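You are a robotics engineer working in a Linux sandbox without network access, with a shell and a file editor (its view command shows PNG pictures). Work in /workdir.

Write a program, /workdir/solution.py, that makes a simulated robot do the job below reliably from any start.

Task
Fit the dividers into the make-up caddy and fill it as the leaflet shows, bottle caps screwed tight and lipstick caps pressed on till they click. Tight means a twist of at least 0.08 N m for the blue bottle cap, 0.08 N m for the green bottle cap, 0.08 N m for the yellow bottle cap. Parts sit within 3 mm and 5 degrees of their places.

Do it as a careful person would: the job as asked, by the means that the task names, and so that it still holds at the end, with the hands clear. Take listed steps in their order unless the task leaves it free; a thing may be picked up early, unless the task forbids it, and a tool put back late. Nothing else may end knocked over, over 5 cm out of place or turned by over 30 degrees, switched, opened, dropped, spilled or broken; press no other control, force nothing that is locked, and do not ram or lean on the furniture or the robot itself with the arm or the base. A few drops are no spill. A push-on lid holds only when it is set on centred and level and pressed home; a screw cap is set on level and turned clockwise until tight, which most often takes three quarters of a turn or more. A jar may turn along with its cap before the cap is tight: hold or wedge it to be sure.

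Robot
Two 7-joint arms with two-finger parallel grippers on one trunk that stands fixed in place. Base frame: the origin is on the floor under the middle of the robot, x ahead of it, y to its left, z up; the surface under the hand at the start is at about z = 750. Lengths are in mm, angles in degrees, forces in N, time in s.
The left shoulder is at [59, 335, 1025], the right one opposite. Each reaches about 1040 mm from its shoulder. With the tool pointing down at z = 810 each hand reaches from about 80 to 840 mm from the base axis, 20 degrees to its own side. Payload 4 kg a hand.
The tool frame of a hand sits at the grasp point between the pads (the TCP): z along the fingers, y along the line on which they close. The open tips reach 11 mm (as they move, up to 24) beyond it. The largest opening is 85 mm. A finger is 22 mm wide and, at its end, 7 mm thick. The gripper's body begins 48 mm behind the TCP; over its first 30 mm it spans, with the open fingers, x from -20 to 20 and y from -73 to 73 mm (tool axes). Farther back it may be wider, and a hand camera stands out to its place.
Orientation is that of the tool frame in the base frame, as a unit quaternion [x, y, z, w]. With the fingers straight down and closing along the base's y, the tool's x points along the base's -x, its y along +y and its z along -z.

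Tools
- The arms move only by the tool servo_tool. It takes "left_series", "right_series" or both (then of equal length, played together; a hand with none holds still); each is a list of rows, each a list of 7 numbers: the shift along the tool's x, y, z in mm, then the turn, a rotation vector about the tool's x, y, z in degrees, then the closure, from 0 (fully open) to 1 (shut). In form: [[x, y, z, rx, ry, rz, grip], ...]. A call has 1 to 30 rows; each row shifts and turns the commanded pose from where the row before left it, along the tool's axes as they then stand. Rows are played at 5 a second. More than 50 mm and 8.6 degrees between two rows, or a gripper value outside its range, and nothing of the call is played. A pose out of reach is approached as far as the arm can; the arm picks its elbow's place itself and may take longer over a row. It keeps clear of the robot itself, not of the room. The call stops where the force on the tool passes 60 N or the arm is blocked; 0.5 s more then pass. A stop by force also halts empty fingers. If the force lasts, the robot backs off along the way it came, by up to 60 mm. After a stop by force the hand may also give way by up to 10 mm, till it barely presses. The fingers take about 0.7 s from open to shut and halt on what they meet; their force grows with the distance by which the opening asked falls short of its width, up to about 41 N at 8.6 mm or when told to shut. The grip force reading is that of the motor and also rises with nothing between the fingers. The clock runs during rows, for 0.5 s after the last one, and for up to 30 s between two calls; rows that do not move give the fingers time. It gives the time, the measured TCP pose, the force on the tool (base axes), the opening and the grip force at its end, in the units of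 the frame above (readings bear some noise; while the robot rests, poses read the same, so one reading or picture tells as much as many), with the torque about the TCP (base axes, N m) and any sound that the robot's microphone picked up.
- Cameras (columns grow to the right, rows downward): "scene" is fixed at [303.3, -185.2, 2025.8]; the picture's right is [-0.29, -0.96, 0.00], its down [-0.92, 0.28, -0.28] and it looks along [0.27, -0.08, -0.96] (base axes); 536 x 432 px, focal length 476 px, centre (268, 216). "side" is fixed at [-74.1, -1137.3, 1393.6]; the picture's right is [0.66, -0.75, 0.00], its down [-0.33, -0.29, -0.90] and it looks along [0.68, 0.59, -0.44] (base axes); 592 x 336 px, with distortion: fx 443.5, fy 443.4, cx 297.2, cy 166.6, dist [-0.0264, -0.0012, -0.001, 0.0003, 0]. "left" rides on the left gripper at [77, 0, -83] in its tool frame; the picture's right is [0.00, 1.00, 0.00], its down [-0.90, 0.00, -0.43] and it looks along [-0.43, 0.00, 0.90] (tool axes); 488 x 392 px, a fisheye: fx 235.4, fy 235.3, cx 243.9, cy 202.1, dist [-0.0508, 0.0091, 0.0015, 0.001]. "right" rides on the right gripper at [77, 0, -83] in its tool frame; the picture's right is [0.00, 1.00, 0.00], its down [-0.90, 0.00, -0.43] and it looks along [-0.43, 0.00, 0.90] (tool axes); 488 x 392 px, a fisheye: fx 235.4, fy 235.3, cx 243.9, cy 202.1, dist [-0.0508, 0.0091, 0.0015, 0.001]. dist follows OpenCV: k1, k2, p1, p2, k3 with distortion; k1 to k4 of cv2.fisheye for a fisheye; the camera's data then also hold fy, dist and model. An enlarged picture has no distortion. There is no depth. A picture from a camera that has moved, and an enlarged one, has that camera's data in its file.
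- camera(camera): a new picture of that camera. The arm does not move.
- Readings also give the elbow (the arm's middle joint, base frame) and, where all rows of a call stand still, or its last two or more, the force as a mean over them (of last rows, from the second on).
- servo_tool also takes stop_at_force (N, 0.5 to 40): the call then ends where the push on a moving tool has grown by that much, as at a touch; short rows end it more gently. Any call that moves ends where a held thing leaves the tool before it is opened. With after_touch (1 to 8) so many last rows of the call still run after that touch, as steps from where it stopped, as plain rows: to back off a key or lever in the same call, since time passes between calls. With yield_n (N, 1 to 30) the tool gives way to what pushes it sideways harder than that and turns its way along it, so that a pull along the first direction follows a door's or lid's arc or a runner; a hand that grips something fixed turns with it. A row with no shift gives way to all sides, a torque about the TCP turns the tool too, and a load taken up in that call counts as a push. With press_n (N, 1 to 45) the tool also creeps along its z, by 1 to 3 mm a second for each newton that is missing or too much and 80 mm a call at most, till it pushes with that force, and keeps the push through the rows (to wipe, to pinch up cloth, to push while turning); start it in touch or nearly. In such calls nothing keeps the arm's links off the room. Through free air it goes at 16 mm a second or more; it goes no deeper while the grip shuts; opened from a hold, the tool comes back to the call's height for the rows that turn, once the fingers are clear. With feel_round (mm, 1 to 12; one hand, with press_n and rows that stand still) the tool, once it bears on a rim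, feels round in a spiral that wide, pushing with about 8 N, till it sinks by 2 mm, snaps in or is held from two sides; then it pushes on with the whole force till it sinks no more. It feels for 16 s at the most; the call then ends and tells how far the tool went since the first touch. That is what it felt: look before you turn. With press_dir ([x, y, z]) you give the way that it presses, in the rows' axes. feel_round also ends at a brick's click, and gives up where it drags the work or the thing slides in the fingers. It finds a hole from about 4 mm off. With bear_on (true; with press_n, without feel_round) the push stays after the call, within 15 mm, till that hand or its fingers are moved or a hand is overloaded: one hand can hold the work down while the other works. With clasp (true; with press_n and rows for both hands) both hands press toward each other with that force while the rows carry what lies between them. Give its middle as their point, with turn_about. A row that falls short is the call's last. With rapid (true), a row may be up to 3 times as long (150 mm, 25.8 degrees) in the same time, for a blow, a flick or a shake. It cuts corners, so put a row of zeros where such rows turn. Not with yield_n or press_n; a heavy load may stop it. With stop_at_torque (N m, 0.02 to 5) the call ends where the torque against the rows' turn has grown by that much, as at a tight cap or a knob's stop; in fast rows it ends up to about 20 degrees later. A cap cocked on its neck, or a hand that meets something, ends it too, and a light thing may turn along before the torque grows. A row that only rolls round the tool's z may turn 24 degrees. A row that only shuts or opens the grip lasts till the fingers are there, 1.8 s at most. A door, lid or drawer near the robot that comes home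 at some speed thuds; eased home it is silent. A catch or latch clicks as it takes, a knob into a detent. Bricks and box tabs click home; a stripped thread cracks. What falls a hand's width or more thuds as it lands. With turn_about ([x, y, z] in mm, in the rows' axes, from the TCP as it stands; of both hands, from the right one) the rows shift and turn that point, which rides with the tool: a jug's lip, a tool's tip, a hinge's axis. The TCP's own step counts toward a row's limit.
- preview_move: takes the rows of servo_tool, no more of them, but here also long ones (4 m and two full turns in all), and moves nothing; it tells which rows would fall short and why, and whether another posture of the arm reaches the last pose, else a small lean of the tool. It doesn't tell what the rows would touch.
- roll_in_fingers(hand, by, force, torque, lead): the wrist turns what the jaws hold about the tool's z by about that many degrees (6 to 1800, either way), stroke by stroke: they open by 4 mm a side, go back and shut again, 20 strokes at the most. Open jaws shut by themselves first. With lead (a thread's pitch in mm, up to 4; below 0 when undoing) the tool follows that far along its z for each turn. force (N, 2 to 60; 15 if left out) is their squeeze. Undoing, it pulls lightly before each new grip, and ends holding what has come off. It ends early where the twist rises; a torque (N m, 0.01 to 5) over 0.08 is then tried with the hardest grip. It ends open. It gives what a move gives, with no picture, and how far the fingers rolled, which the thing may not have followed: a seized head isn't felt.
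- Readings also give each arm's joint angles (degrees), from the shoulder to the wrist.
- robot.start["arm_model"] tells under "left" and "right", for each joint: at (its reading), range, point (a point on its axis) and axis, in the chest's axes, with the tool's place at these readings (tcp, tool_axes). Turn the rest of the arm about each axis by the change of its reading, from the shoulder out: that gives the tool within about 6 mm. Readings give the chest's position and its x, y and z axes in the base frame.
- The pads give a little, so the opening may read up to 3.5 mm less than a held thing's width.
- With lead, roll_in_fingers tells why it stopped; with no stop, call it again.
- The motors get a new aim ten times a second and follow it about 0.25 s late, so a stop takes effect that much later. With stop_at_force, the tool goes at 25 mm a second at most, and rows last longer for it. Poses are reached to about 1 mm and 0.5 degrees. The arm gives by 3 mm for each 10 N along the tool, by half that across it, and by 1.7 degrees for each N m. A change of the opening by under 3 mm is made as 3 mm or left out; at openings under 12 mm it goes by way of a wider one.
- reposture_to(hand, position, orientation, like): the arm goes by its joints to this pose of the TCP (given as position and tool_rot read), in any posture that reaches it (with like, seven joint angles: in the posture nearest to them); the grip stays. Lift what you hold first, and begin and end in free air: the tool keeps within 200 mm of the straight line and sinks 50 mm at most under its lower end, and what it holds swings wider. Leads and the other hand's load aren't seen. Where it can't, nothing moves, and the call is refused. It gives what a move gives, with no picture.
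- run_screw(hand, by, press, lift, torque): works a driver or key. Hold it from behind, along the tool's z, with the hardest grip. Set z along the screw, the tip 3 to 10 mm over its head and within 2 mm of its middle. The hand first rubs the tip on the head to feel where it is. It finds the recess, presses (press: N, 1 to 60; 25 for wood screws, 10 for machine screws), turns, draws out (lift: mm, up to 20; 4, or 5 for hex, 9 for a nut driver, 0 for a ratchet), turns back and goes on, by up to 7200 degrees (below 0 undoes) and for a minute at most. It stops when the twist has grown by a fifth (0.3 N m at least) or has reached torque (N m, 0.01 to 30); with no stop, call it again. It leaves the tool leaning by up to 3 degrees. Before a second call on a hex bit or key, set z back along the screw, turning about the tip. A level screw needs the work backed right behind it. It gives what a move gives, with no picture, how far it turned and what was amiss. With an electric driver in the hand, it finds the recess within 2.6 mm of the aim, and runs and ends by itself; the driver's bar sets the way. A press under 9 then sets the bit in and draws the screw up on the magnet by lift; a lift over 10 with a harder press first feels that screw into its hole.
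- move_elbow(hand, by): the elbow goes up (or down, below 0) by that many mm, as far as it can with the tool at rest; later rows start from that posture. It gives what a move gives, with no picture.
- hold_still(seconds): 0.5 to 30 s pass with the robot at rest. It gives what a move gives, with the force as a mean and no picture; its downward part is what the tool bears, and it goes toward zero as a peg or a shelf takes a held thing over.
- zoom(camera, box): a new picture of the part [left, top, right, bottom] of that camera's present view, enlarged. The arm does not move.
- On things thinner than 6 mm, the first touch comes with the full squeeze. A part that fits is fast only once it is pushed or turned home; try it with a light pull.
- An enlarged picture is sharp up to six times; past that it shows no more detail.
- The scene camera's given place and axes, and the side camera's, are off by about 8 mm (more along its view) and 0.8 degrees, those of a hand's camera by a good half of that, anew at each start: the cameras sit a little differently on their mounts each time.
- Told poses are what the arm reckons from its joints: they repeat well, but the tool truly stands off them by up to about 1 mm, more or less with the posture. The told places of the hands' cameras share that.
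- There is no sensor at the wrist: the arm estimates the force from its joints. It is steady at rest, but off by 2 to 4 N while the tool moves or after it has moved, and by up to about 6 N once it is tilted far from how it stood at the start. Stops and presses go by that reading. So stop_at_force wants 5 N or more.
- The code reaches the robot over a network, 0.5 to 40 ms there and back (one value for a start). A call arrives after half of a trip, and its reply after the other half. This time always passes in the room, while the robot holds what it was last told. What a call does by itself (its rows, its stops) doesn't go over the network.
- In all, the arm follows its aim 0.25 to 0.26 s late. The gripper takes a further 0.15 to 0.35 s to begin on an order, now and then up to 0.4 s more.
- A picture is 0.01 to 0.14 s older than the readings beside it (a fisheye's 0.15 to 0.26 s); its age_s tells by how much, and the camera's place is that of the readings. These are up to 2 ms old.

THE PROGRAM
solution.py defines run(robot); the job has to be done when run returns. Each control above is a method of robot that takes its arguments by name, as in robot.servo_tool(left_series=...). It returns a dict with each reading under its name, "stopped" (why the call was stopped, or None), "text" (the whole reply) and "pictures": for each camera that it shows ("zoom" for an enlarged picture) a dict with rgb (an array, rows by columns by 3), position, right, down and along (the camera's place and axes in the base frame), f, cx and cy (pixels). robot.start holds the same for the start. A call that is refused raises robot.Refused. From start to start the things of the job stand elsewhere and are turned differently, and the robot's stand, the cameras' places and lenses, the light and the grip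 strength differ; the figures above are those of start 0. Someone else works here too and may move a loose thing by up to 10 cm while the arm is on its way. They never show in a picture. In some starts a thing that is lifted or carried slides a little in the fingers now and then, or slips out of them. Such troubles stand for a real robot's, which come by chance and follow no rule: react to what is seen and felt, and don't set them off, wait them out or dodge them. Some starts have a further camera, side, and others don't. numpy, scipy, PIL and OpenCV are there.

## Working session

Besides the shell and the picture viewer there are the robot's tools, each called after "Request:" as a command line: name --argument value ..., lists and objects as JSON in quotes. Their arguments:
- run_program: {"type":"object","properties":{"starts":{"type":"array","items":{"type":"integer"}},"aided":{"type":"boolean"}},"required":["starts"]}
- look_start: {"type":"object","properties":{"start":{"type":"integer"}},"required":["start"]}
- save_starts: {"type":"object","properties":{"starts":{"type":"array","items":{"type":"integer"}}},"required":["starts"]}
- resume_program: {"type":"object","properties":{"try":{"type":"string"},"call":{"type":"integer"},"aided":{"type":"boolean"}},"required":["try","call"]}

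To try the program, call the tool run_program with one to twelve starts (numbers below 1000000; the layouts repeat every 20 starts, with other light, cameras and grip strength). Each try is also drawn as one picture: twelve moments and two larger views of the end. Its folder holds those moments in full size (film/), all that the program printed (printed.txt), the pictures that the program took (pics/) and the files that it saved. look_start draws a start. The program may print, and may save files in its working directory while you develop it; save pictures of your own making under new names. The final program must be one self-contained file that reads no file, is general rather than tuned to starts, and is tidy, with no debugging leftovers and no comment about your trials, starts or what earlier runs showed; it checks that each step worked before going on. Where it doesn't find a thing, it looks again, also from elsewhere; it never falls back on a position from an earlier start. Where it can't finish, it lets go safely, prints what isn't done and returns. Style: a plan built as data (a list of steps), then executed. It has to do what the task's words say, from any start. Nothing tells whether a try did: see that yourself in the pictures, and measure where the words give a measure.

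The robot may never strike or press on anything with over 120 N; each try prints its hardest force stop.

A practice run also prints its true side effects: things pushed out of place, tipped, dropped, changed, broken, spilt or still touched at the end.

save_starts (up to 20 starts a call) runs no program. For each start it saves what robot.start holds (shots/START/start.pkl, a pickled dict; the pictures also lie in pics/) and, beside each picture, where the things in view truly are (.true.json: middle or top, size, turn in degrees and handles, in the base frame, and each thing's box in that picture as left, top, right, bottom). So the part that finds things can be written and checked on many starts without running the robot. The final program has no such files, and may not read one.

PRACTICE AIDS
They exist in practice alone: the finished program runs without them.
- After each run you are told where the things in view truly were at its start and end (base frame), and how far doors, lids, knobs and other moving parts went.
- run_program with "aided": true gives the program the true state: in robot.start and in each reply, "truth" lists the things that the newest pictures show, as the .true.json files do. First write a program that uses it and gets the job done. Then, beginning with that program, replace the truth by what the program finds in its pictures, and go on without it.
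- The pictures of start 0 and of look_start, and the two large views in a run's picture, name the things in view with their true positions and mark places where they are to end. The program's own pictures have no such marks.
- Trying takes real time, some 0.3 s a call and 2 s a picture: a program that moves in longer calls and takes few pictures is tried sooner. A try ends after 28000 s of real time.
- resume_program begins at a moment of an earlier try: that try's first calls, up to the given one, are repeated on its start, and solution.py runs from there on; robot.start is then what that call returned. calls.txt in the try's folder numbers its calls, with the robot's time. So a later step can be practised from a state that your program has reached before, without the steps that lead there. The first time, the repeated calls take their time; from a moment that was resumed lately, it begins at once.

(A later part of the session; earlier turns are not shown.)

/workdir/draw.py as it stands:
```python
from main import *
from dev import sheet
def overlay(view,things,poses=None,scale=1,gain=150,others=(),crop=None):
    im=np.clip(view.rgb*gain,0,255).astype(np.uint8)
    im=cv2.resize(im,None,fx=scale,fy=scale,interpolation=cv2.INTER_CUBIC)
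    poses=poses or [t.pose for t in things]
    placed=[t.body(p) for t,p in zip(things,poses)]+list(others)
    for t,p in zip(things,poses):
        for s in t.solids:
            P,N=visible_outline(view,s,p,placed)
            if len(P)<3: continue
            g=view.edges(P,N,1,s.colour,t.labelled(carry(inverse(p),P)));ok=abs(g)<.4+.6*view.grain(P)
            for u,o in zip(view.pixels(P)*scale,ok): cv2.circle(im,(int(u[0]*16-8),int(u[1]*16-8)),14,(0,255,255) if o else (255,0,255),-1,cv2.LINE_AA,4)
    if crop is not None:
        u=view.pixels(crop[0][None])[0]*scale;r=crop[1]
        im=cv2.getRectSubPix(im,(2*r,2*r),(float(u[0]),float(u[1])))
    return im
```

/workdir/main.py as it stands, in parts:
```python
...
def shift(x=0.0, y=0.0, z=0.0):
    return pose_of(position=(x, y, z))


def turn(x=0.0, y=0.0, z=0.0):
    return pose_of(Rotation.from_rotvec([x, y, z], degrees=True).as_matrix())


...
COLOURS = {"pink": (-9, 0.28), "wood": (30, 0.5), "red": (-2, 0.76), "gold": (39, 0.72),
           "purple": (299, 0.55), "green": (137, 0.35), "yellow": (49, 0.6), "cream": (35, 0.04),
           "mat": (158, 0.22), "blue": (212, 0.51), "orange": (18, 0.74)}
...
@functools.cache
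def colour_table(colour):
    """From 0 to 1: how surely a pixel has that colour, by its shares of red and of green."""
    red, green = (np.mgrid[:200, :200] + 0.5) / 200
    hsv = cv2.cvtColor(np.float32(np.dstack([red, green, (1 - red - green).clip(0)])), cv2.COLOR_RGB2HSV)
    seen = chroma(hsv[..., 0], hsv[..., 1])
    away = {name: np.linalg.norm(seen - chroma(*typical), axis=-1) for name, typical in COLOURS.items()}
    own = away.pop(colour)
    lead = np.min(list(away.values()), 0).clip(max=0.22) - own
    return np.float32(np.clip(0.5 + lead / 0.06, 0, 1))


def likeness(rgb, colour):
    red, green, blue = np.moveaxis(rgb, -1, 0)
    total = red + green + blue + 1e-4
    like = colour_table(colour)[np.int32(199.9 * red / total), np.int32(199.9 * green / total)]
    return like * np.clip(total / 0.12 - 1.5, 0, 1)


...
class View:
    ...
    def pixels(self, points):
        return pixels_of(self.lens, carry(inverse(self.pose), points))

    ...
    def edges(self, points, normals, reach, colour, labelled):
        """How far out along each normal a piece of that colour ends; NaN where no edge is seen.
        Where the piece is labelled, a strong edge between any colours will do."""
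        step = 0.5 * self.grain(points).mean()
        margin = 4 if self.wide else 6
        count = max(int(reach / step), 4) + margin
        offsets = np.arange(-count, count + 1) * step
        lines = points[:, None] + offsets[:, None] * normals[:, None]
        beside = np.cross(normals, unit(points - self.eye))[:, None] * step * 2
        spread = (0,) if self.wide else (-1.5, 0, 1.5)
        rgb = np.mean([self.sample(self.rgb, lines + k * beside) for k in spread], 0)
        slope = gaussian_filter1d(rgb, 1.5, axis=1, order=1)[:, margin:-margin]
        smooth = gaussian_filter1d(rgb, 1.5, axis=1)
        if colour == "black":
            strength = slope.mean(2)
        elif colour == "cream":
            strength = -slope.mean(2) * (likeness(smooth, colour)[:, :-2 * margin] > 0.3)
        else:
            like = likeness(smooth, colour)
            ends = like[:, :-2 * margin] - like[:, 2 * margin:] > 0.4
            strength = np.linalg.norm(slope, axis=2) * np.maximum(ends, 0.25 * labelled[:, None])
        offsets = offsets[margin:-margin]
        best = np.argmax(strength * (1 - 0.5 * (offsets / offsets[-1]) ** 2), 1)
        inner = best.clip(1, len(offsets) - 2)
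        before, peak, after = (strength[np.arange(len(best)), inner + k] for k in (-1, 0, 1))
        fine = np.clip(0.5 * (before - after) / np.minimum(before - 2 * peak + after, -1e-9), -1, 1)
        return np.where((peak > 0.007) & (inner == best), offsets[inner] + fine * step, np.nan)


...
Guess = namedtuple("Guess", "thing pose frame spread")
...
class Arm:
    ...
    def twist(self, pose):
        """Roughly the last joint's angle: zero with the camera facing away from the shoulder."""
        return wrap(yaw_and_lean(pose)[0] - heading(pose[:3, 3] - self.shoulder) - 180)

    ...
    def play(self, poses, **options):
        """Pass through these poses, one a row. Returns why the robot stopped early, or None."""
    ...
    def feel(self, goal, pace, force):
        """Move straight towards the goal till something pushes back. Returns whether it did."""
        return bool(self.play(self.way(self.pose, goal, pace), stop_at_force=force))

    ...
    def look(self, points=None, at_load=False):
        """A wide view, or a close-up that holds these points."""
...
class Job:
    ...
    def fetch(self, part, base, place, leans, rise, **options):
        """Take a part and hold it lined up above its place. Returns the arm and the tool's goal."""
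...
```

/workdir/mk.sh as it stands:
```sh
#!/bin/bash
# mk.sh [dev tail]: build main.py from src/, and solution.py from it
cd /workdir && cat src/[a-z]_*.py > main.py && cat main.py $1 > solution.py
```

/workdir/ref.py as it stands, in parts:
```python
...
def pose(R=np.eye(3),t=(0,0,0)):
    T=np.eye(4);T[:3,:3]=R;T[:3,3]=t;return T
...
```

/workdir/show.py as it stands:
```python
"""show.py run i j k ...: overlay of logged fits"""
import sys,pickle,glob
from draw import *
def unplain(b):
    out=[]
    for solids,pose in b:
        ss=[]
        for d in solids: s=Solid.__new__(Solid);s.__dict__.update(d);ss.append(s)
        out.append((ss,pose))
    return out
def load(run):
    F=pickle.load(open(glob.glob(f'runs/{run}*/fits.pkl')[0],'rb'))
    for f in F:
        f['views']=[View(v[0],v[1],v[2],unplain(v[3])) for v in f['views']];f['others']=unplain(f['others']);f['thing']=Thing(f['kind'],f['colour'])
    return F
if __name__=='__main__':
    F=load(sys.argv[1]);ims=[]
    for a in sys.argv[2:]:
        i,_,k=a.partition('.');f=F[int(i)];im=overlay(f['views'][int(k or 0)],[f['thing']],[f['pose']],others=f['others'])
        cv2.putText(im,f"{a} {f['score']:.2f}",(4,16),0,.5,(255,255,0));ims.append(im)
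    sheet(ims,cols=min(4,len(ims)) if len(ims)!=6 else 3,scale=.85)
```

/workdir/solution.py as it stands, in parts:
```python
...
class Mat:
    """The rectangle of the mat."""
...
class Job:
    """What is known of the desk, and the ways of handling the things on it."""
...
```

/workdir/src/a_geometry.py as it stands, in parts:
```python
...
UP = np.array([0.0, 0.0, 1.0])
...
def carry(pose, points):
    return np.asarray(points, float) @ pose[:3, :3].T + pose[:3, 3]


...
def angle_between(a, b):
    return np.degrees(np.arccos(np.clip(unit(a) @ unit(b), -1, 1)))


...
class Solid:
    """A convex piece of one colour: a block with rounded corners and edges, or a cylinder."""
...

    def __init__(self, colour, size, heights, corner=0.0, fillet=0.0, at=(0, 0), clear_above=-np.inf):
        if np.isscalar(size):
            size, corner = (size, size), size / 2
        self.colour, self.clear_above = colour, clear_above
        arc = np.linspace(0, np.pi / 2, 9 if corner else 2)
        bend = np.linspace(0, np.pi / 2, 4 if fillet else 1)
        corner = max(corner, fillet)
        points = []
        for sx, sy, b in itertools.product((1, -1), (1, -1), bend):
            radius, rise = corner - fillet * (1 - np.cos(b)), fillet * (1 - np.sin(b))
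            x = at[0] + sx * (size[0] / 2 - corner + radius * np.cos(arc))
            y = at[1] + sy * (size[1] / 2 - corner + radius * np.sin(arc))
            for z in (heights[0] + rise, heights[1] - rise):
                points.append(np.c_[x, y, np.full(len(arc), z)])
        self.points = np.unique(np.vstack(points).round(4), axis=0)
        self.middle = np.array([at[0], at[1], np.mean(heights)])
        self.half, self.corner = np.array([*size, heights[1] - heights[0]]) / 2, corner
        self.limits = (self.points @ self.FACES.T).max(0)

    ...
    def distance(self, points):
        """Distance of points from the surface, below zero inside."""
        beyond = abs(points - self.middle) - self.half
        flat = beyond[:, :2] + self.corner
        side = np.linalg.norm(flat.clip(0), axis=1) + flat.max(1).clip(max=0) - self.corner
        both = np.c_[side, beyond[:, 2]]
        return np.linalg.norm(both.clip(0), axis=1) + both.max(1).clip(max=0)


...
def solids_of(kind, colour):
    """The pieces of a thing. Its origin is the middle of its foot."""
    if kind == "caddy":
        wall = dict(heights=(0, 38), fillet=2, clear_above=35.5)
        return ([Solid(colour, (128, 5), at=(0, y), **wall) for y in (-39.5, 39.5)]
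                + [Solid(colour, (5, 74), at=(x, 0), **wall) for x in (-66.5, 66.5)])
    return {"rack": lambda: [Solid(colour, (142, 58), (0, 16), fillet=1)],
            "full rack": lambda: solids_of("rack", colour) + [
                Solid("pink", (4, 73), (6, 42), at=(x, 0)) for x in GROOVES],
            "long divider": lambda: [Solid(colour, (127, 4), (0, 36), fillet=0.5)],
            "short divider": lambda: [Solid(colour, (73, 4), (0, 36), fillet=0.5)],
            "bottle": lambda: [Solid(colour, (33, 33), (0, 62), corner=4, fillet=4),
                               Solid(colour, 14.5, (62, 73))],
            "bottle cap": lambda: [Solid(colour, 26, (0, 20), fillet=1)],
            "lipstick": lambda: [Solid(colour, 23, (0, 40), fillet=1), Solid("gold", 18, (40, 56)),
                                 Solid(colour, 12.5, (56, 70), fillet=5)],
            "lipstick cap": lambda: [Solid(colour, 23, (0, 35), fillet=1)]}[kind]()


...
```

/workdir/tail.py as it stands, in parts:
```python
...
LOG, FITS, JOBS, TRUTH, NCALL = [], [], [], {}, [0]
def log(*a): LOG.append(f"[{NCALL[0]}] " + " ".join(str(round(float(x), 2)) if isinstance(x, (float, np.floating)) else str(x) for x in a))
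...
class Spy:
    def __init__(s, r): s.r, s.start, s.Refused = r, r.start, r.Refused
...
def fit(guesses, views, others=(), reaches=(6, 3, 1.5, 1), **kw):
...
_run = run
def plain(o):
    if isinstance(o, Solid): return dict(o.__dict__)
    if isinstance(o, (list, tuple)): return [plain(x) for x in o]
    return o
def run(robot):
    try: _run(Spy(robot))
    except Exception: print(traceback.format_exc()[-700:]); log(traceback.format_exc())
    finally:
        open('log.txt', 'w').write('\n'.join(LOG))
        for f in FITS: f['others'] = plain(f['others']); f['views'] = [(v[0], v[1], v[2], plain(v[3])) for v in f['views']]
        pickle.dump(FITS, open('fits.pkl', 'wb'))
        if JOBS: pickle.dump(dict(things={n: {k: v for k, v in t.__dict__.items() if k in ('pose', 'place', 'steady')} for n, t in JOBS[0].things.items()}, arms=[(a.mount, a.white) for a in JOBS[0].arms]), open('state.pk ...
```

View /workdir/v/m.png

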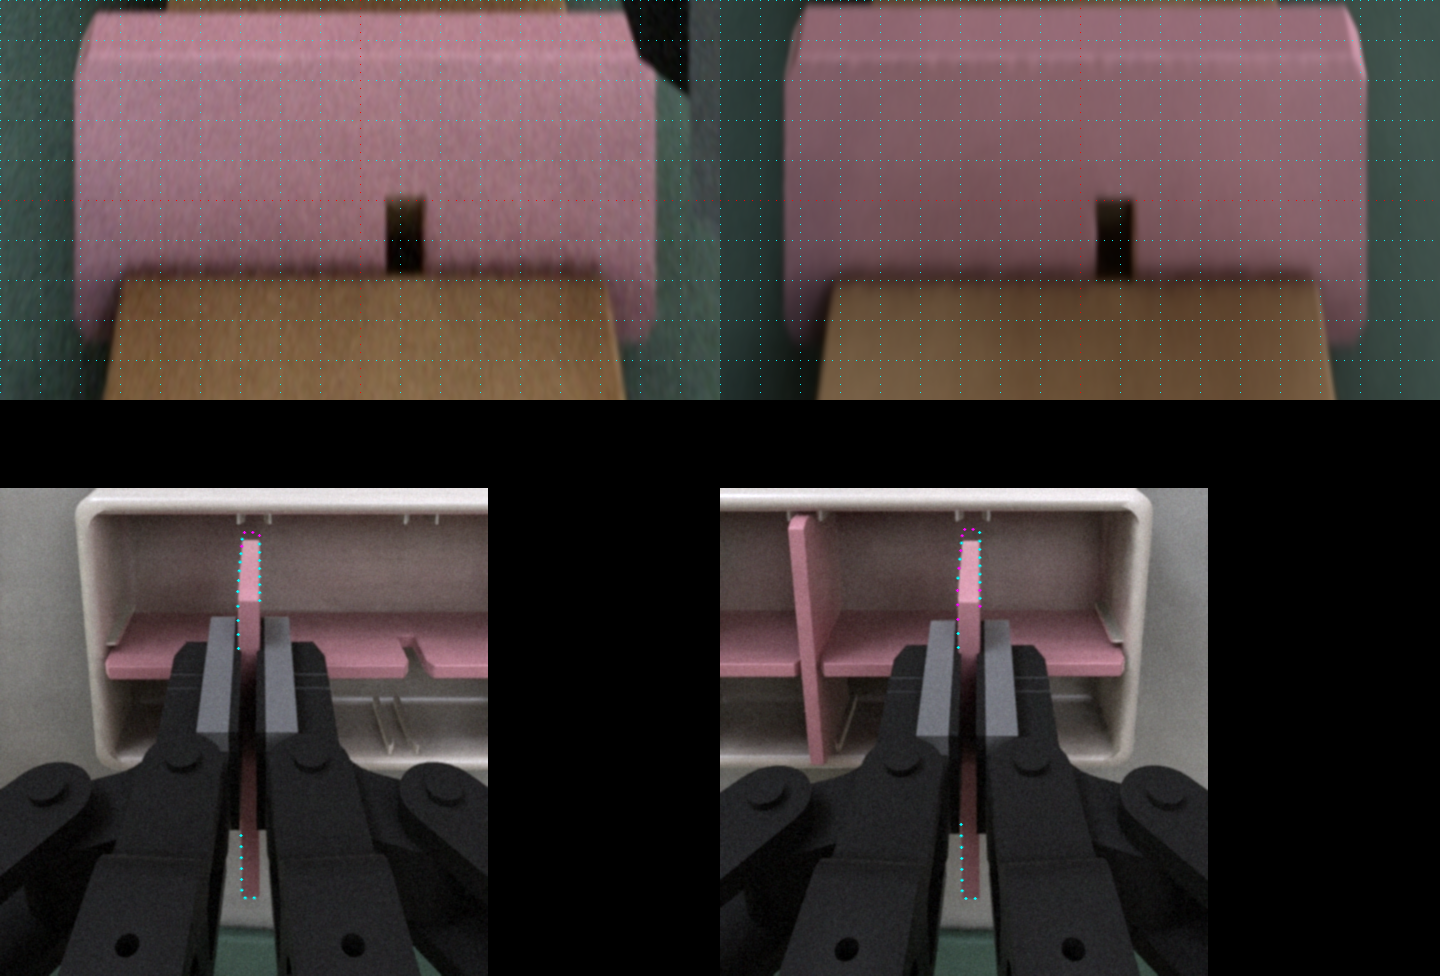

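```bash
cd /workdir && head -8 runs/014_start0/calls.txt | cut -c1-150; tail -3 runs/014_start0/calls.txt | cut -c1-150
python3 - <<'E'
import re
p='src/a_geometry.py';s=open(p).read()
s=s.replace('''    def __init__(self, colour, size, heights, corner=0.0, fillet=0.0, at=(0, 0), clear_above=-np.inf):
        if np.isscalar(size):
            size, corner = (size, size), size / 2
        self.colour, self.clear_above = colour, clear_above
''','''    def __init__(self, colour, size, heights, corner=0.0, fillet=0.0, at=(0, 0), clear_above=-np.inf, on_edge=False):
        if np.isscalar(size):
            size, corner = (size, size), size / 2
        self.colour, self.clear_above = colour, clear_above
        self.axes = [0, 2, 1] if on_edge else [0, 1, 2]
''')
s=s.replace('''        self.points = np.unique(np.vstack(points).round(4), axis=0)
        self.middle = np.array([at[0], at[1], np.mean(heights)])
''','''        self.points = np.unique(np.vstack(points).round(4), axis=0)[:, self.axes]
        self.middle = np.array([at[0], at[1], np.mean(heights)])[self.axes]
''')
s=s.replace("beyond = abs(points - self.middle) - self.half","beyond = abs(points - self.middle)[:, self.axes] - self.half")
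s=s.replace('''[Solid(colour, (127, 4), (0, 36), fillet=0.5)]''','''[Solid(colour, (127, 36), (-2, 2), corner=3, at=(0, 18), on_edge=True)]''')
s=s.replace('''[Solid(colour, (73, 4), (0, 36), fillet=0.5)]''','''[Solid(colour, (73, 36), (-2, 2), corner=3, at=(0, 18), on_edge=True)]''')
open(p,'w').write(s)
E
./mk.sh tail.py
cat > refit.py <<'E'
"""refit logged fits with the present models"""
from show import *
np.set_printoptions(precision=1, suppress=True, linewidth=200)
def refit(f,thing=None):
    t=thing or f['thing'];m,=fit([Guess(t,*f['guess'])],f['views'],f['others'],f['reaches'])
    return m,(carry(m.pose,t.middle)-f['truth']['centre'] if f['truth'] else None)
if __name__=='__main__':
    F=load(sys.argv[1])
    for i,f in enumerate(F):
        if len(sys.argv)>2 and sys.argv[2] not in f['kind']: continue
        m,e=refit(f);print(i,f['thing'],round(f['score'],2),round(m.score,2),carry(f['pose'],f['thing'].middle)-f['truth']['centre'] if f['truth'] else '',e, round(angle_between(m.pose[:3,2],UP),1),f['truth'] and f['truth']['tilt'])
E
sed -i 's/s.__dict__.update(d);/s.axes=[0,1,2];s.__dict__.update(d);/' show.py
python3 refit.py 014 divider
```

```text
1 4.0 s servo_tool
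2 8.5 s servo_tool
3 9.6 s hold_still
4 9.6 s zoom
5 12.8 s servo_tool
6 16.0 s servo_tool
7 17.0 s hold_still
8 17.0 s zoom
124 213.0 s zoom
125 214.0 s servo_tool
126 216.4 s servo_tool
3 pink long divider 0.97 1.0 [-0.2 -0.  -0.2] [-0.3 -0.  -0.2] 0.1 0
5 pink long divider 1.0 1.0 [-0.6 -0.5 -0.7] [-0.6 -0.3 -0.7] 0.6 1
8 pink long divider 0.77 0.77 [-0.8 -0.8 -0.3] [-0.8 -0.7 -0.2] 0.2 0
9 pink short divider 0.93 0.98 [-0.7  0.1 -0.1] [-0.7  0.2 -0.3] 0.2 0
10 pink short divider 0.88 0.92 [ 0.7  0.2 -0. ] [-0.6  0.2 -0. ] 0.1 0
12 pink short divider 0.87 1.0 [-1.8  0.4 -0. ] [-1.3  0.5  0.6] 0.4 0
15 pink short divider 0.52 0.56 [ 0.1 -0.3  1.2] [-0.1 -0.4 -0.5] 0.4 0
16 pink short divider 0.94 0.97 [ 0.5 -0.1 -0.1] [ 0.5 -0.  -0.3] 0.3 0
17 pink short divider 0.92 0.96 [ 1.1 -0.1 -0.1] [-0.5  0.  -0.2] 0.2 0
19 pink short divider 0.68 0.74 [-2.2 -0.3  0.9] [ 0.1 -0.2  0.2] 0.4 0
```

```bash
cd /workdir && python3 - <<'E'
p='tail.py';s=open(p).read()
i=s.index("def run(robot):")
s=s[:i]+'''CKPT = {}
def snapshot(job):
    name = {id(t): n for n, t in job.things.items()}
    return pickle.dumps(dict(call=NCALL[0], start=START[0],
        things={n: {k: (name.get(id(v)) if k == 'base' else v) for k, v in t.__dict__.items() if k not in ('solids', 'skin')} for n, t in job.things.items()},
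        arms=[{k: (name.get(id(v)) if k == 'held' else v) for k, v in a.__dict__.items() if k in ('mount', 'white', 'closure', 'held', 'hold')} for a in job.arms],
        out=[a.name for a in job.out], mat=job.mat.__dict__))
def restore(job, d):
    for n, t in d['things'].items():
        job.things[n].__dict__.update({k: v for k, v in t.items() if k not in ('size', 'middle', 'corners')}); job.things[n].base = job.things.get(t['base'])
    for a, x in zip(job.arms, d['arms']): a.__dict__.update(x); a.held = job.things.get(x['held'])
    job.out = {a for a in job.arms if a.name in d['out']}
    job.mat = Mat.__new__(Mat); job.mat.__dict__.update(d['mat'])
START = []
def checkpoint(name):
    f = getattr(Job, name)
    def g(s, part, *a):
        key = [n for n, t in s.things.items() if t is part][0]
        CKPT.setdefault(key, snapshot(s)); log('STEP', key)
        if key == globals().get('UNTIL'): raise SystemExit
        return f(s, part, *a)
    setattr(Job, name, g)
for n in {s.action for s in PLAN}: checkpoint(n)
def run(robot):
    global PLAN
    spy = Spy(robot)
    if 'RESUME' in globals():
        import base64, zlib
        d = pickle.loads(zlib.decompress(base64.b64decode(RESUME[1]))); NCALL[0] = d['call']
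        spy.start = {**robot.start, **d['start']}
        PLAN = PLAN[[s.part for s in PLAN].index(RESUME[0]):]
        Job.calibrate_cameras = lambda s: restore(s, d)
        first = Job.find_all
        Job.find_all = lambda s, *a, **k: setattr(Job, 'find_all', first)
    st = spy.start
    START.append({'chest axes': st['chest axes'], 'chest position': st['chest position'], 'arm_model': st['arm_model'],
                  'pictures': {h: {**st['pictures'][h], 'rgb': np.zeros(st['pictures'][h]['rgb'].shape[:2] + (0,))} for h in ('left', 'right')}})
    if 'ONLY' in globals(): PLAN = [s for s in PLAN if s.part in ONLY]
    try: _run(spy)
    except SystemExit: pass
    except Exception: print(traceback.format_exc()[-700:]); log(traceback.format_exc())
    finally:
        if JOBS and JOBS[0].mat: CKPT['end'] = snapshot(JOBS[0])
        open('log.txt', 'w').write('\\n'.join(LOG))
        for f in FITS: f['others'] = plain(f['others']); f['views'] = [(v[0], v[1], v[2], plain(v[3])) for v in f['views']]
        pickle.dump(FITS, open('fits.pkl', 'wb'))
        pickle.dump(CKPT, open('ckpt.pkl', 'wb'))
'''
open(p,'w').write(s)
E
cat > mkr.py <<'E'
"""mkr.py [RUN 'part'] [-u 'until part'] [-x extra.py]: dev build, resuming at a step"""
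import sys,pickle,glob,base64,zlib,subprocess
a=sys.argv[1:];extra=''
def opt(k):
    if k in a:
        i=a.index(k);v=a[i+1];del a[i:i+2];return v
u,x,o,at=opt('-u'),opt('-x'),opt('-o'),opt('-at')
if u: extra+=f'\nUNTIL = {u!r}\n'
if o: extra+=f'\nONLY = {o.split(",")!r}\n'
if a:
    d=glob.glob(f'runs/{a[0]}*/ckpt.pkl')[0];b=pickle.load(open(d,'rb'))[at or a[1]]
    extra+=f'\nRESUME = ({a[1]!r}, {base64.b64encode(zlib.compress(b)).decode()!r})\n'
    print(d.split('/')[1],'call',pickle.loads(b)['call'])
if x: extra+=open(x).read()
subprocess.run(['./mk.sh','tail.py']);open('solution.py','a').write(extra)
E
python3 mkr.py -u 'blue bottle cap'; python3 -c "import solution"
```

```text
(no output)
```

Request:
run_program --starts '[0]' --aided true

```text
start 0: the program ran to its end; ended at 276 s after 175 calls; force stops 0; side effects: caddy green is still touched; picture: runs/015_start0/film.png
truly, at the start (base frame, mm): cream make-up caddy middle [613.0, -8.0, 775.0], turned 97.0 degrees; long pink divider middle [756.0, 247.0, 780.0], turned -93.0 degrees; short pink divider middle [754.0, 199.0, 780.0], turned -93.0 degrees; short pink divider middle [752.0, 151.0, 780.0], turned -93.0 degrees; red lipstick middle [545.0, 282.0, 791.0], turned -18.0 degrees; orange lipstick middle [620.0, 112.0, 791.0], turned -112.0 degrees; purple lipstick middle [780.0, -51.0, 791.0], turned -65.0 degrees; blue lotion bottle middle [786.0, -302.0, 792.0], turned 108.0 degrees; green lotion bottle middle [547.0, -312.0, 792.0], turned -108.0 degrees; yellow lotion bottle middle [694.0, -87.0, 792.0], turned -90.0 degrees; red lipstick cap middle [693.0, -371.0, 773.0], turned 135.0 degrees; orange lipstick cap middle [647.0, -211.0, 773.0], turned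 -115.0 degrees; purple lipstick cap middle [559.0, -380.0, 773.0], turned 82.0 degrees; blue bottle cap middle [709.0, -155.0, 766.0], turned -21.0 degrees; green bottle cap middle [584.0, 189.0, 766.0], turned -168.0 degrees; yellow bottle cap middle [753.0, -211.0, 766.0], turned 115.0 degrees
truly, at the end (base frame, mm): cream make-up caddy middle [365.0, 0.0, 769.0], turned 90.0 degrees; long pink divider middle [370.0, 0.0, 776.0], turned -180.0 degrees; short pink divider middle [365.0, 22.0, 776.0], turned 90.0 degrees; short pink divider middle [365.0, -22.0, 776.0], turned 90.0 degrees; red lipstick middle [545.0, 282.0, 791.0], turned -18.0 degrees; orange lipstick middle [620.0, 112.0, 791.0], turned -112.0 degrees; purple lipstick middle [780.0, -51.0, 791.0], turned -65.0 degrees; blue lotion bottle middle [348.0, -43.0, 794.0], turned 180.0 degrees; green lotion bottle middle [348.0, 0.0, 841.0], turned 0.0 degrees; yellow lotion bottle middle [694.0, -87.0, 792.0], turned -90.0 degrees; red lipstick cap middle [693.0, -371.0, 773.0], turned 135.0 degrees; orange lipstick cap middle [647.0, -211.0, 773.0], turned -115.0 degrees; purple lipstick cap middle [559.0, -380.0, 773.0], turned 82.0 degrees; blue bottle cap middle [709.0, -155.0, 766.0], turned -21.0 degrees; green bottle cap middle [584.0, 189.0, 766.0], turned -168.0 degrees; yellow bottle cap middle [753.0, -211.0, 766.0], turned 115.0 degrees
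ngs[step.part], job.things.get(step.base), step.place)
    ~~~~~~~~~~~~~~~~~~~~~~~~~^^^^^^^^^^^^^^^^^^^^^^^^^^^^^^^^^^^^^^^^^^^^^^^^^^^^^^^^^^^^^^
  File "solution.py", line 1218, in g
    return f(s, part, *a)
  File "solution.py", line 1188, in g
    o = f(s, *a, **k)
  File "solution.py", line 1122, in stand_in
    arm, goal = self.fetch(part, caddy, place, LEANS[:3], 46)
                ~~~~~~~~~~^^^^^^^^^^^^^^^^^^^^^^^^^^^^^^^^^^^
  File "solution.py", line 1082, in fetch
    self.check_load(arm)
    ~~~~~~~~~~~~~~~^^^^^
  File "solution.py", line 1032, in check_load
    raise Fault(f"the {thing} has shifted in the fingers")
<run_path>.Fault: the green bottle has shifted in the fingers
```

```bash
cd /workdir && sed -n '/STEP second/,$p' runs/015_start0/log.txt | grep 'fit\|stop\|plan ->\|STEP' | cut -c1-220; python3 show.py 015 24 26 27 29 30.0 30.1 31 33 
```

```text
[105] STEP second short divider
[109] fit 16 pink short divider views 1 score 0.98 moved [ 0.9 -0.2 -0.1] [ 0.2 -0.1  0.3] at [754.4 199.2 779.9] err [ 0.4 -0.8 -0.1] tilt 0
[109]   plan -> ('left', 'lean', 8, 'twist', 8, -133)
[113] fit 17 pink short divider views 1 score 1.0 moved [-0.9  0.1 -0.3] [-0.1 -0.  -0. ] at [753.5 199.3 779.5] err [-0.5 -0.7 -0.5] tilt 0
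[115]    l 6 {'stop_at_force': 10} t 192.3 [764.3 198.8 804.1] F [ 1.  -0.2  2.2] Mz 0.06 w 15.8 0.2 j7 -11.0 
[120] fit 18 cream caddy views 1 score 0.89 moved [-0.2  0.1  0.2] [ 0. -0.  0.] at [364.2  -0.1 768.9] err [-0.8 -0.1 -0.1] tilt 0
[123] fit 19 pink short divider views 1 score 0.68 moved [ 0.1  0.  -0.3] [-0.1  0.1 -0.2] at [364.   22.4 820.4] err [-0.   0.4  0.4] tilt 0
[124] fit 20 cream caddy views 2 score 0.93 moved [ 0.4  0.3 -0. ] [ 0.1  0.  -0. ] at [364.6   0.3 768.9] err [-0.4  0.3 -0.1] tilt 0
[126]    l 22 {'stop_at_force': 10} t 212.1 [353.7  22.2 800.6] F [2.8 1.7 0.8] Mz 0.0 w 4.0 36.6 j7 105.2 stopped in row 22 (left hand): touch
[134] fit 21 cream caddy views 3 score 0.96 moved [-0.  -0.3  0. ] [-0.  0. -0.] at [364.6  -0.  768.9] err [-0.4 -0.  -0.1] tilt 0
[134] fit 22 pink short divider views 2 score 0.5 moved [-0.1 -0.1 -0.8] [ 0.3 -0.8  0.1] at [364.6  21.9 775.1] err [-0.4 -0.1 -0.9] tilt 0
[134] STEP blue bottle
[134]   plan -> ('right', 'lean', 8, 'twist', 18, 45)
[139] fit 23 blue bottle views 1 score 1.0 moved [0.1 0.1 0.3] [ 0.  -0.1 -1.9] at [ 786.6 -302.1  792.8] err [ 0.6 -0.1  0.8] tilt 0
[141]    r 9 {'stop_at_force': 10} t 232.0 [ 784.3 -303.3  821.4] F [-2.  -1.3  0. ] Mz 0.33 w 44.9 0.0 j7 9.4 
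[146] fit 24 cream caddy views 1 score 0.94 moved [0.7 0.6 0.1] [-0.  -0.   0.1] at [365.3   0.5 769. ] err [0.3 0.5 0. ] tilt 0
[149] fit 25 blue bottle views 1 score 0.66 moved [ 0.  -0.   0.7] [ 0.1 -0.7  0.2] at [348.7 -43.6 839.4] err [0.7 0.4 0.4] tilt 1
[150] fit 26 cream caddy views 2 score 0.94 moved [-0.1 -0.   0.1] [ 0. -0. -0.] at [365.2   0.5 769.2] err [0.2 0.5 0.2] tilt 0
[152]    r 8 {'stop_at_force': 10} t 247.3 [348.3 -45.8 829.6] F [-1.1 -0.1  0.8] Mz 0.12 w 32.7 32.9 j7 18.1 
[153]    r 7 {'stop_at_force': 6} t 249.4 [348.7 -45.6 823.9] F [-2.1  0.1  3.2] Mz 0.11 w 32.7 32.6 j7 17.5 stopped in row 7 (right hand): touch
[161] fit 27 cream caddy views 3 score 0.94 moved [ 0.2 -0.1  0.2] [ 0. -0.  0.] at [365.4   0.4 769.4] err [0.4 0.4 0.4] tilt 0
[161] fit 28 blue bottle views 2 score 0.85 moved [0.5 0.6 0.1] [-0.8  0.1  0.4] at [348.9 -42.9 795.1] err [0.9 0.1 1.1] tilt 0
[161] STEP green bottle
[161]   plan -> ('right', 'lean', 0, 'twist', -20, 41)
[165] fit 29 green bottle views 1 score 0.88 moved [0.6 0.7 0.1] [-0.1 -0.2 -0.4] at [ 548.2 -312.8  792.6] err [ 1.2 -0.8  0.6] tilt 0
[167]    r 8 {'stop_at_force': 10} t 264.5 [ 548.2 -313.4  821.3] F [ 0.4 -1.2  1.8] Mz 0.25 w 44.9 0.1 j7 -29.6 
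[172] fit 30 cream caddy views 1 score 0.94 moved [-0.4  0.1  0.1] [ 0. -0. -0.] at [365.    0.5 769.5] err [-0.   0.5  0.5] tilt 0
[175] fit 31 green bottle views 1 score 0.4 moved [-0.3  0.1  1.1] [ 0.1 -2.3 -0.2] at [348.   -0.  839.7] err [-0.  -0.  -1.3] tilt 1Traceback (most recent call last):
  File "/workdir/show.py", line 19, in <module>
    i,_,k=a.partition('.');f=F[int(i)];im=overlay(f['views'][int(k or 0)],[f['thing']],[f['pose']],others=f['others'])
                                                  ~~~~~~~~~~^^^^^^^^^^^^^
IndexError: list index out of range
```

```bash
cd /workdir && python3 show.py 015 23 25 29 31 28.0 28.1 19 22.1
```

```text
(no output)
```

View /workdir/v/m.png

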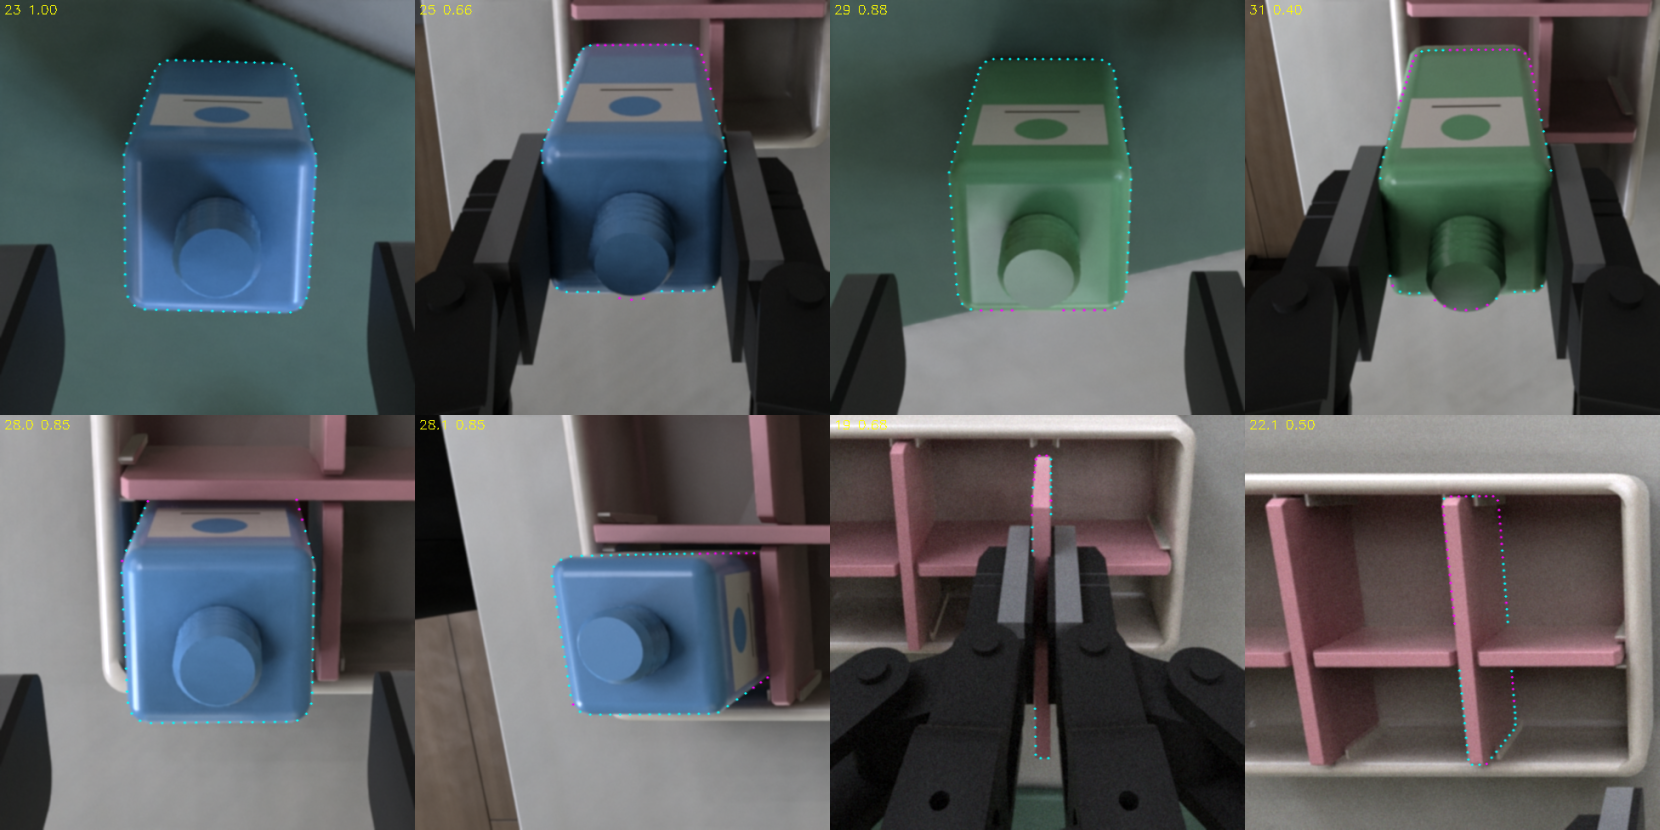

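```bash
cd /workdir && python3 - <<'E'
p='src/b_vision.py';s=open(p).read()
s=s.replace('''def colour_table(colour):
    """From 0 to 1: how surely a pixel has that colour, by its shares of red and of green."""''','''def colour_table(colour, lenient):
    """From 0 to 1: how surely a pixel has that colour, by its shares of red and of green.
    The lenient table goes on falling away from the colour, so it also ranks tinted pixels."""''')
s=s.replace("return np.float32(np.clip(0.5 + lead / 0.06, 0, 1))","return np.float32(np.clip(0.5 + lead / 0.06, 0, 1) - lenient * own / 0.12)")
s=s.replace("def likeness(rgb, colour):","def likeness(rgb, colour, lenient=False):")
s=s.replace('''    like = colour_table(colour)[np.int32(199.9 * red / total), np.int32(199.9 * green / total)]
    return like * np.clip(total / 0.12 - 1.5, 0, 1)''','''    table, lit = colour_table(colour, lenient), np.clip(total / 0.12 - 1.5, 0, 1)
    return lit * table[np.int32(199.9 * red / total), np.int32(199.9 * green / total)] + (1 - lit) * table[66, 66]''')
s=s.replace("            like = likeness(smooth, colour)\n","            like = likeness(smooth, colour, lenient=not self.wide)\n")
open(p,'w').write(s)
E
./mk.sh tail.py; python3 -c "
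from main import *
print([(c,float(colour_table(c,False)[66,66])) for c in COLOURS])"; python3 refit.py 015 | grep -v caddy
```

```text
[('pink', 0.0), ('wood', 0.0), ('red', 0.0), ('gold', 0.0), ('purple', 0.0), ('green', 0.0), ('yellow', 0.0), ('cream', 1.0), ('mat', 0.0), ('blue', 0.0), ('orange', 0.0)]
3 pink long divider 1.0 1.0 [-0.3 -0.2 -0.2] [-0.3 -0.2 -0.1] 0.1 0
5 pink long divider 0.96 0.96 [-0.4 -0.4  0.1] [-0.4 -0.4  0.1] 0.9 0
8 pink long divider 0.76 0.93 [-0.4  0.  -0.8] [-0.3  0.2  0.8] 0.8 0
9 pink short divider 0.98 0.98 [-0.7  0.1 -0.4] [-0.7  0.1 -0.4] 0.2 0
10 pink short divider 0.95 1.0 [-1.   0.3 -0.3] [-1.1  0.3 -0.4] 0.3 0
12 pink short divider 0.93 1.0 [-0.7  0.3 -0.3] [-0.8  0.3 -0.1] 0.4 0
15 pink short divider 0.62 0.83 [ 0.2 -0.4 -1.2] [-0.3 -0.5 -0.3] 0.2 0
16 pink short divider 0.98 0.98 [ 0.4 -0.8 -0.1] [ 0.4 -0.8 -0.1] 0.2 0
17 pink short divider 1.0 1.0 [-0.5 -0.7 -0.5] [-0.3 -0.7 -0.3] 0.2 0
19 pink short divider 0.68 0.93 [-0.   0.4  0.4] [0.1 0.3 0.4] 0.4 0
22 pink short divider 0.5 0.86 [-0.4 -0.1 -0.9] [-0.6 -0.2 -0.5] 0.0 0
23 blue bottle 1.0 1.0 [ 0.6 -0.1  0.8] [ 0.6 -0.1  0.8] 0.1 0
25 blue bottle 0.66 0.95 [0.7 0.4 0.4] [0.8 0.4 0.3] 0.5 1
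28 blue bottle 0.85 0.91 [0.9 0.1 1.1] [1.1 0.8 0.8] 2.3 0
29 green bottle 0.88 1.0 [ 1.2 -0.8  0.6] [ 1.2 -0.8  0.6] 0.1 0
31 green bottle 0.4 0.97 [-0.  -0.  -1.3] [-0.3  1.  -0.6] 1.1 1
```

```bash
cd /workdir && cat > x1.py <<'E'

def screw_on(self, cap, bottle, place):
    CKPT.setdefault('blue bottle cap', snapshot(self))
    arm, goal = self.fetch(cap, bottle, place, [0], 22, liking=lambda arm, tool: (150 - arm.twist(tool)) / 30)
    log('goal', goal[:3, 3], arm.hold[:3, 3])
    arm.feel(shift(z=-2) @ goal, 1.5, 6)
    CKPT['set'] = snapshot(self)
    arm.look(carry(cap.pose, cap.corners))
    for k in range(10):
        if abs(arm.reply[arm.name + '_joint angles'][6]) > 150 and k > 3: break
        st = arm.play([arm.pose @ turn(z=10 * i) for i in range(1, 4)], press_n=8, stop_at_torque=0.15)
        log('truth', [(t['name'], t['centre'], t.get('turn'), {k: v for k, v in t.items() if k not in ('name', 'centre', 'box', 'size', 'turn')}) for t in TRUTH['now'] if 'blue' in t['name'] or 'caddy' in t['name']])
        if st: break
    arm.look(carry(cap.pose, cap.corners))
    raise SystemExit
Job.screw_on = screw_on
E
python3 mkr.py 015 'green bottle' -x x1.py
```

```text
015_start0 call 161
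```

Request:
resume_program --try "015_start0" --call 161 --aided true

```text
start 0: the program ran to its end; ended at 356 s after 81 calls; force stops 0; side effects: caddy blue cap is still touched; picture: runs/016_start0/film.png
truly, at the start (base frame, mm): cream make-up caddy middle [613.0, -8.0, 775.0], turned 97.0 degrees; long pink divider middle [756.0, 247.0, 780.0], turned -93.0 degrees; short pink divider middle [754.0, 199.0, 780.0], turned -93.0 degrees; short pink divider middle [752.0, 151.0, 780.0], turned -93.0 degrees; red lipstick middle [545.0, 282.0, 791.0], turned -18.0 degrees; orange lipstick middle [620.0, 112.0, 791.0], turned -112.0 degrees; purple lipstick middle [780.0, -51.0, 791.0], turned -65.0 degrees; blue lotion bottle middle [786.0, -302.0, 792.0], turned 108.0 degrees; green lotion bottle middle [547.0, -312.0, 792.0], turned -108.0 degrees; yellow lotion bottle middle [694.0, -87.0, 792.0], turned -90.0 degrees; red lipstick cap middle [693.0, -371.0, 773.0], turned 135.0 degrees; orange lipstick cap middle [647.0, -211.0, 773.0], turned -115.0 degrees; purple lipstick cap middle [559.0, -380.0, 773.0], turned 82.0 degrees; blue bottle cap middle [709.0, -155.0, 766.0], turned -21.0 degrees; green bottle cap middle [584.0, 189.0, 766.0], turned -168.0 degrees; yellow bottle cap middle [753.0, -211.0, 766.0], turned 115.0 degrees
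truly, at the end (base frame, mm): cream make-up caddy middle [365.0, 0.0, 769.0], turned 90.0 degrees; long pink divider middle [370.0, 0.0, 776.0], turned -180.0 degrees; short pink divider middle [365.0, 22.0, 776.0], turned 90.0 degrees; short pink divider middle [365.0, -22.0, 776.0], turned 89.0 degrees; red lipstick middle [545.0, 282.0, 791.0], turned -18.0 degrees; orange lipstick middle [620.0, 112.0, 791.0], turned -112.0 degrees; purple lipstick middle [780.0, -51.0, 791.0], turned -65.0 degrees; blue lotion bottle middle [347.0, -40.0, 795.0], turned 179.0 degrees; green lotion bottle middle [348.0, 0.0, 794.0], turned 0.0 degrees; yellow lotion bottle middle [348.0, 44.0, 794.0], turned 0.0 degrees; red lipstick cap middle [693.0, -371.0, 773.0], turned 135.0 degrees; orange lipstick cap middle [647.0, -211.0, 773.0], turned -115.0 degrees; purple lipstick cap middle [559.0, -380.0, 773.0], turned 82.0 degrees; blue bottle cap middle [348.0, -40.0, 833.0], turned -172.0 degrees; green bottle cap middle [584.0, 189.0, 766.0], turned -168.0 degrees; yellow bottle cap middle [753.0, -211.0, 766.0], turned 115.0 degrees
```

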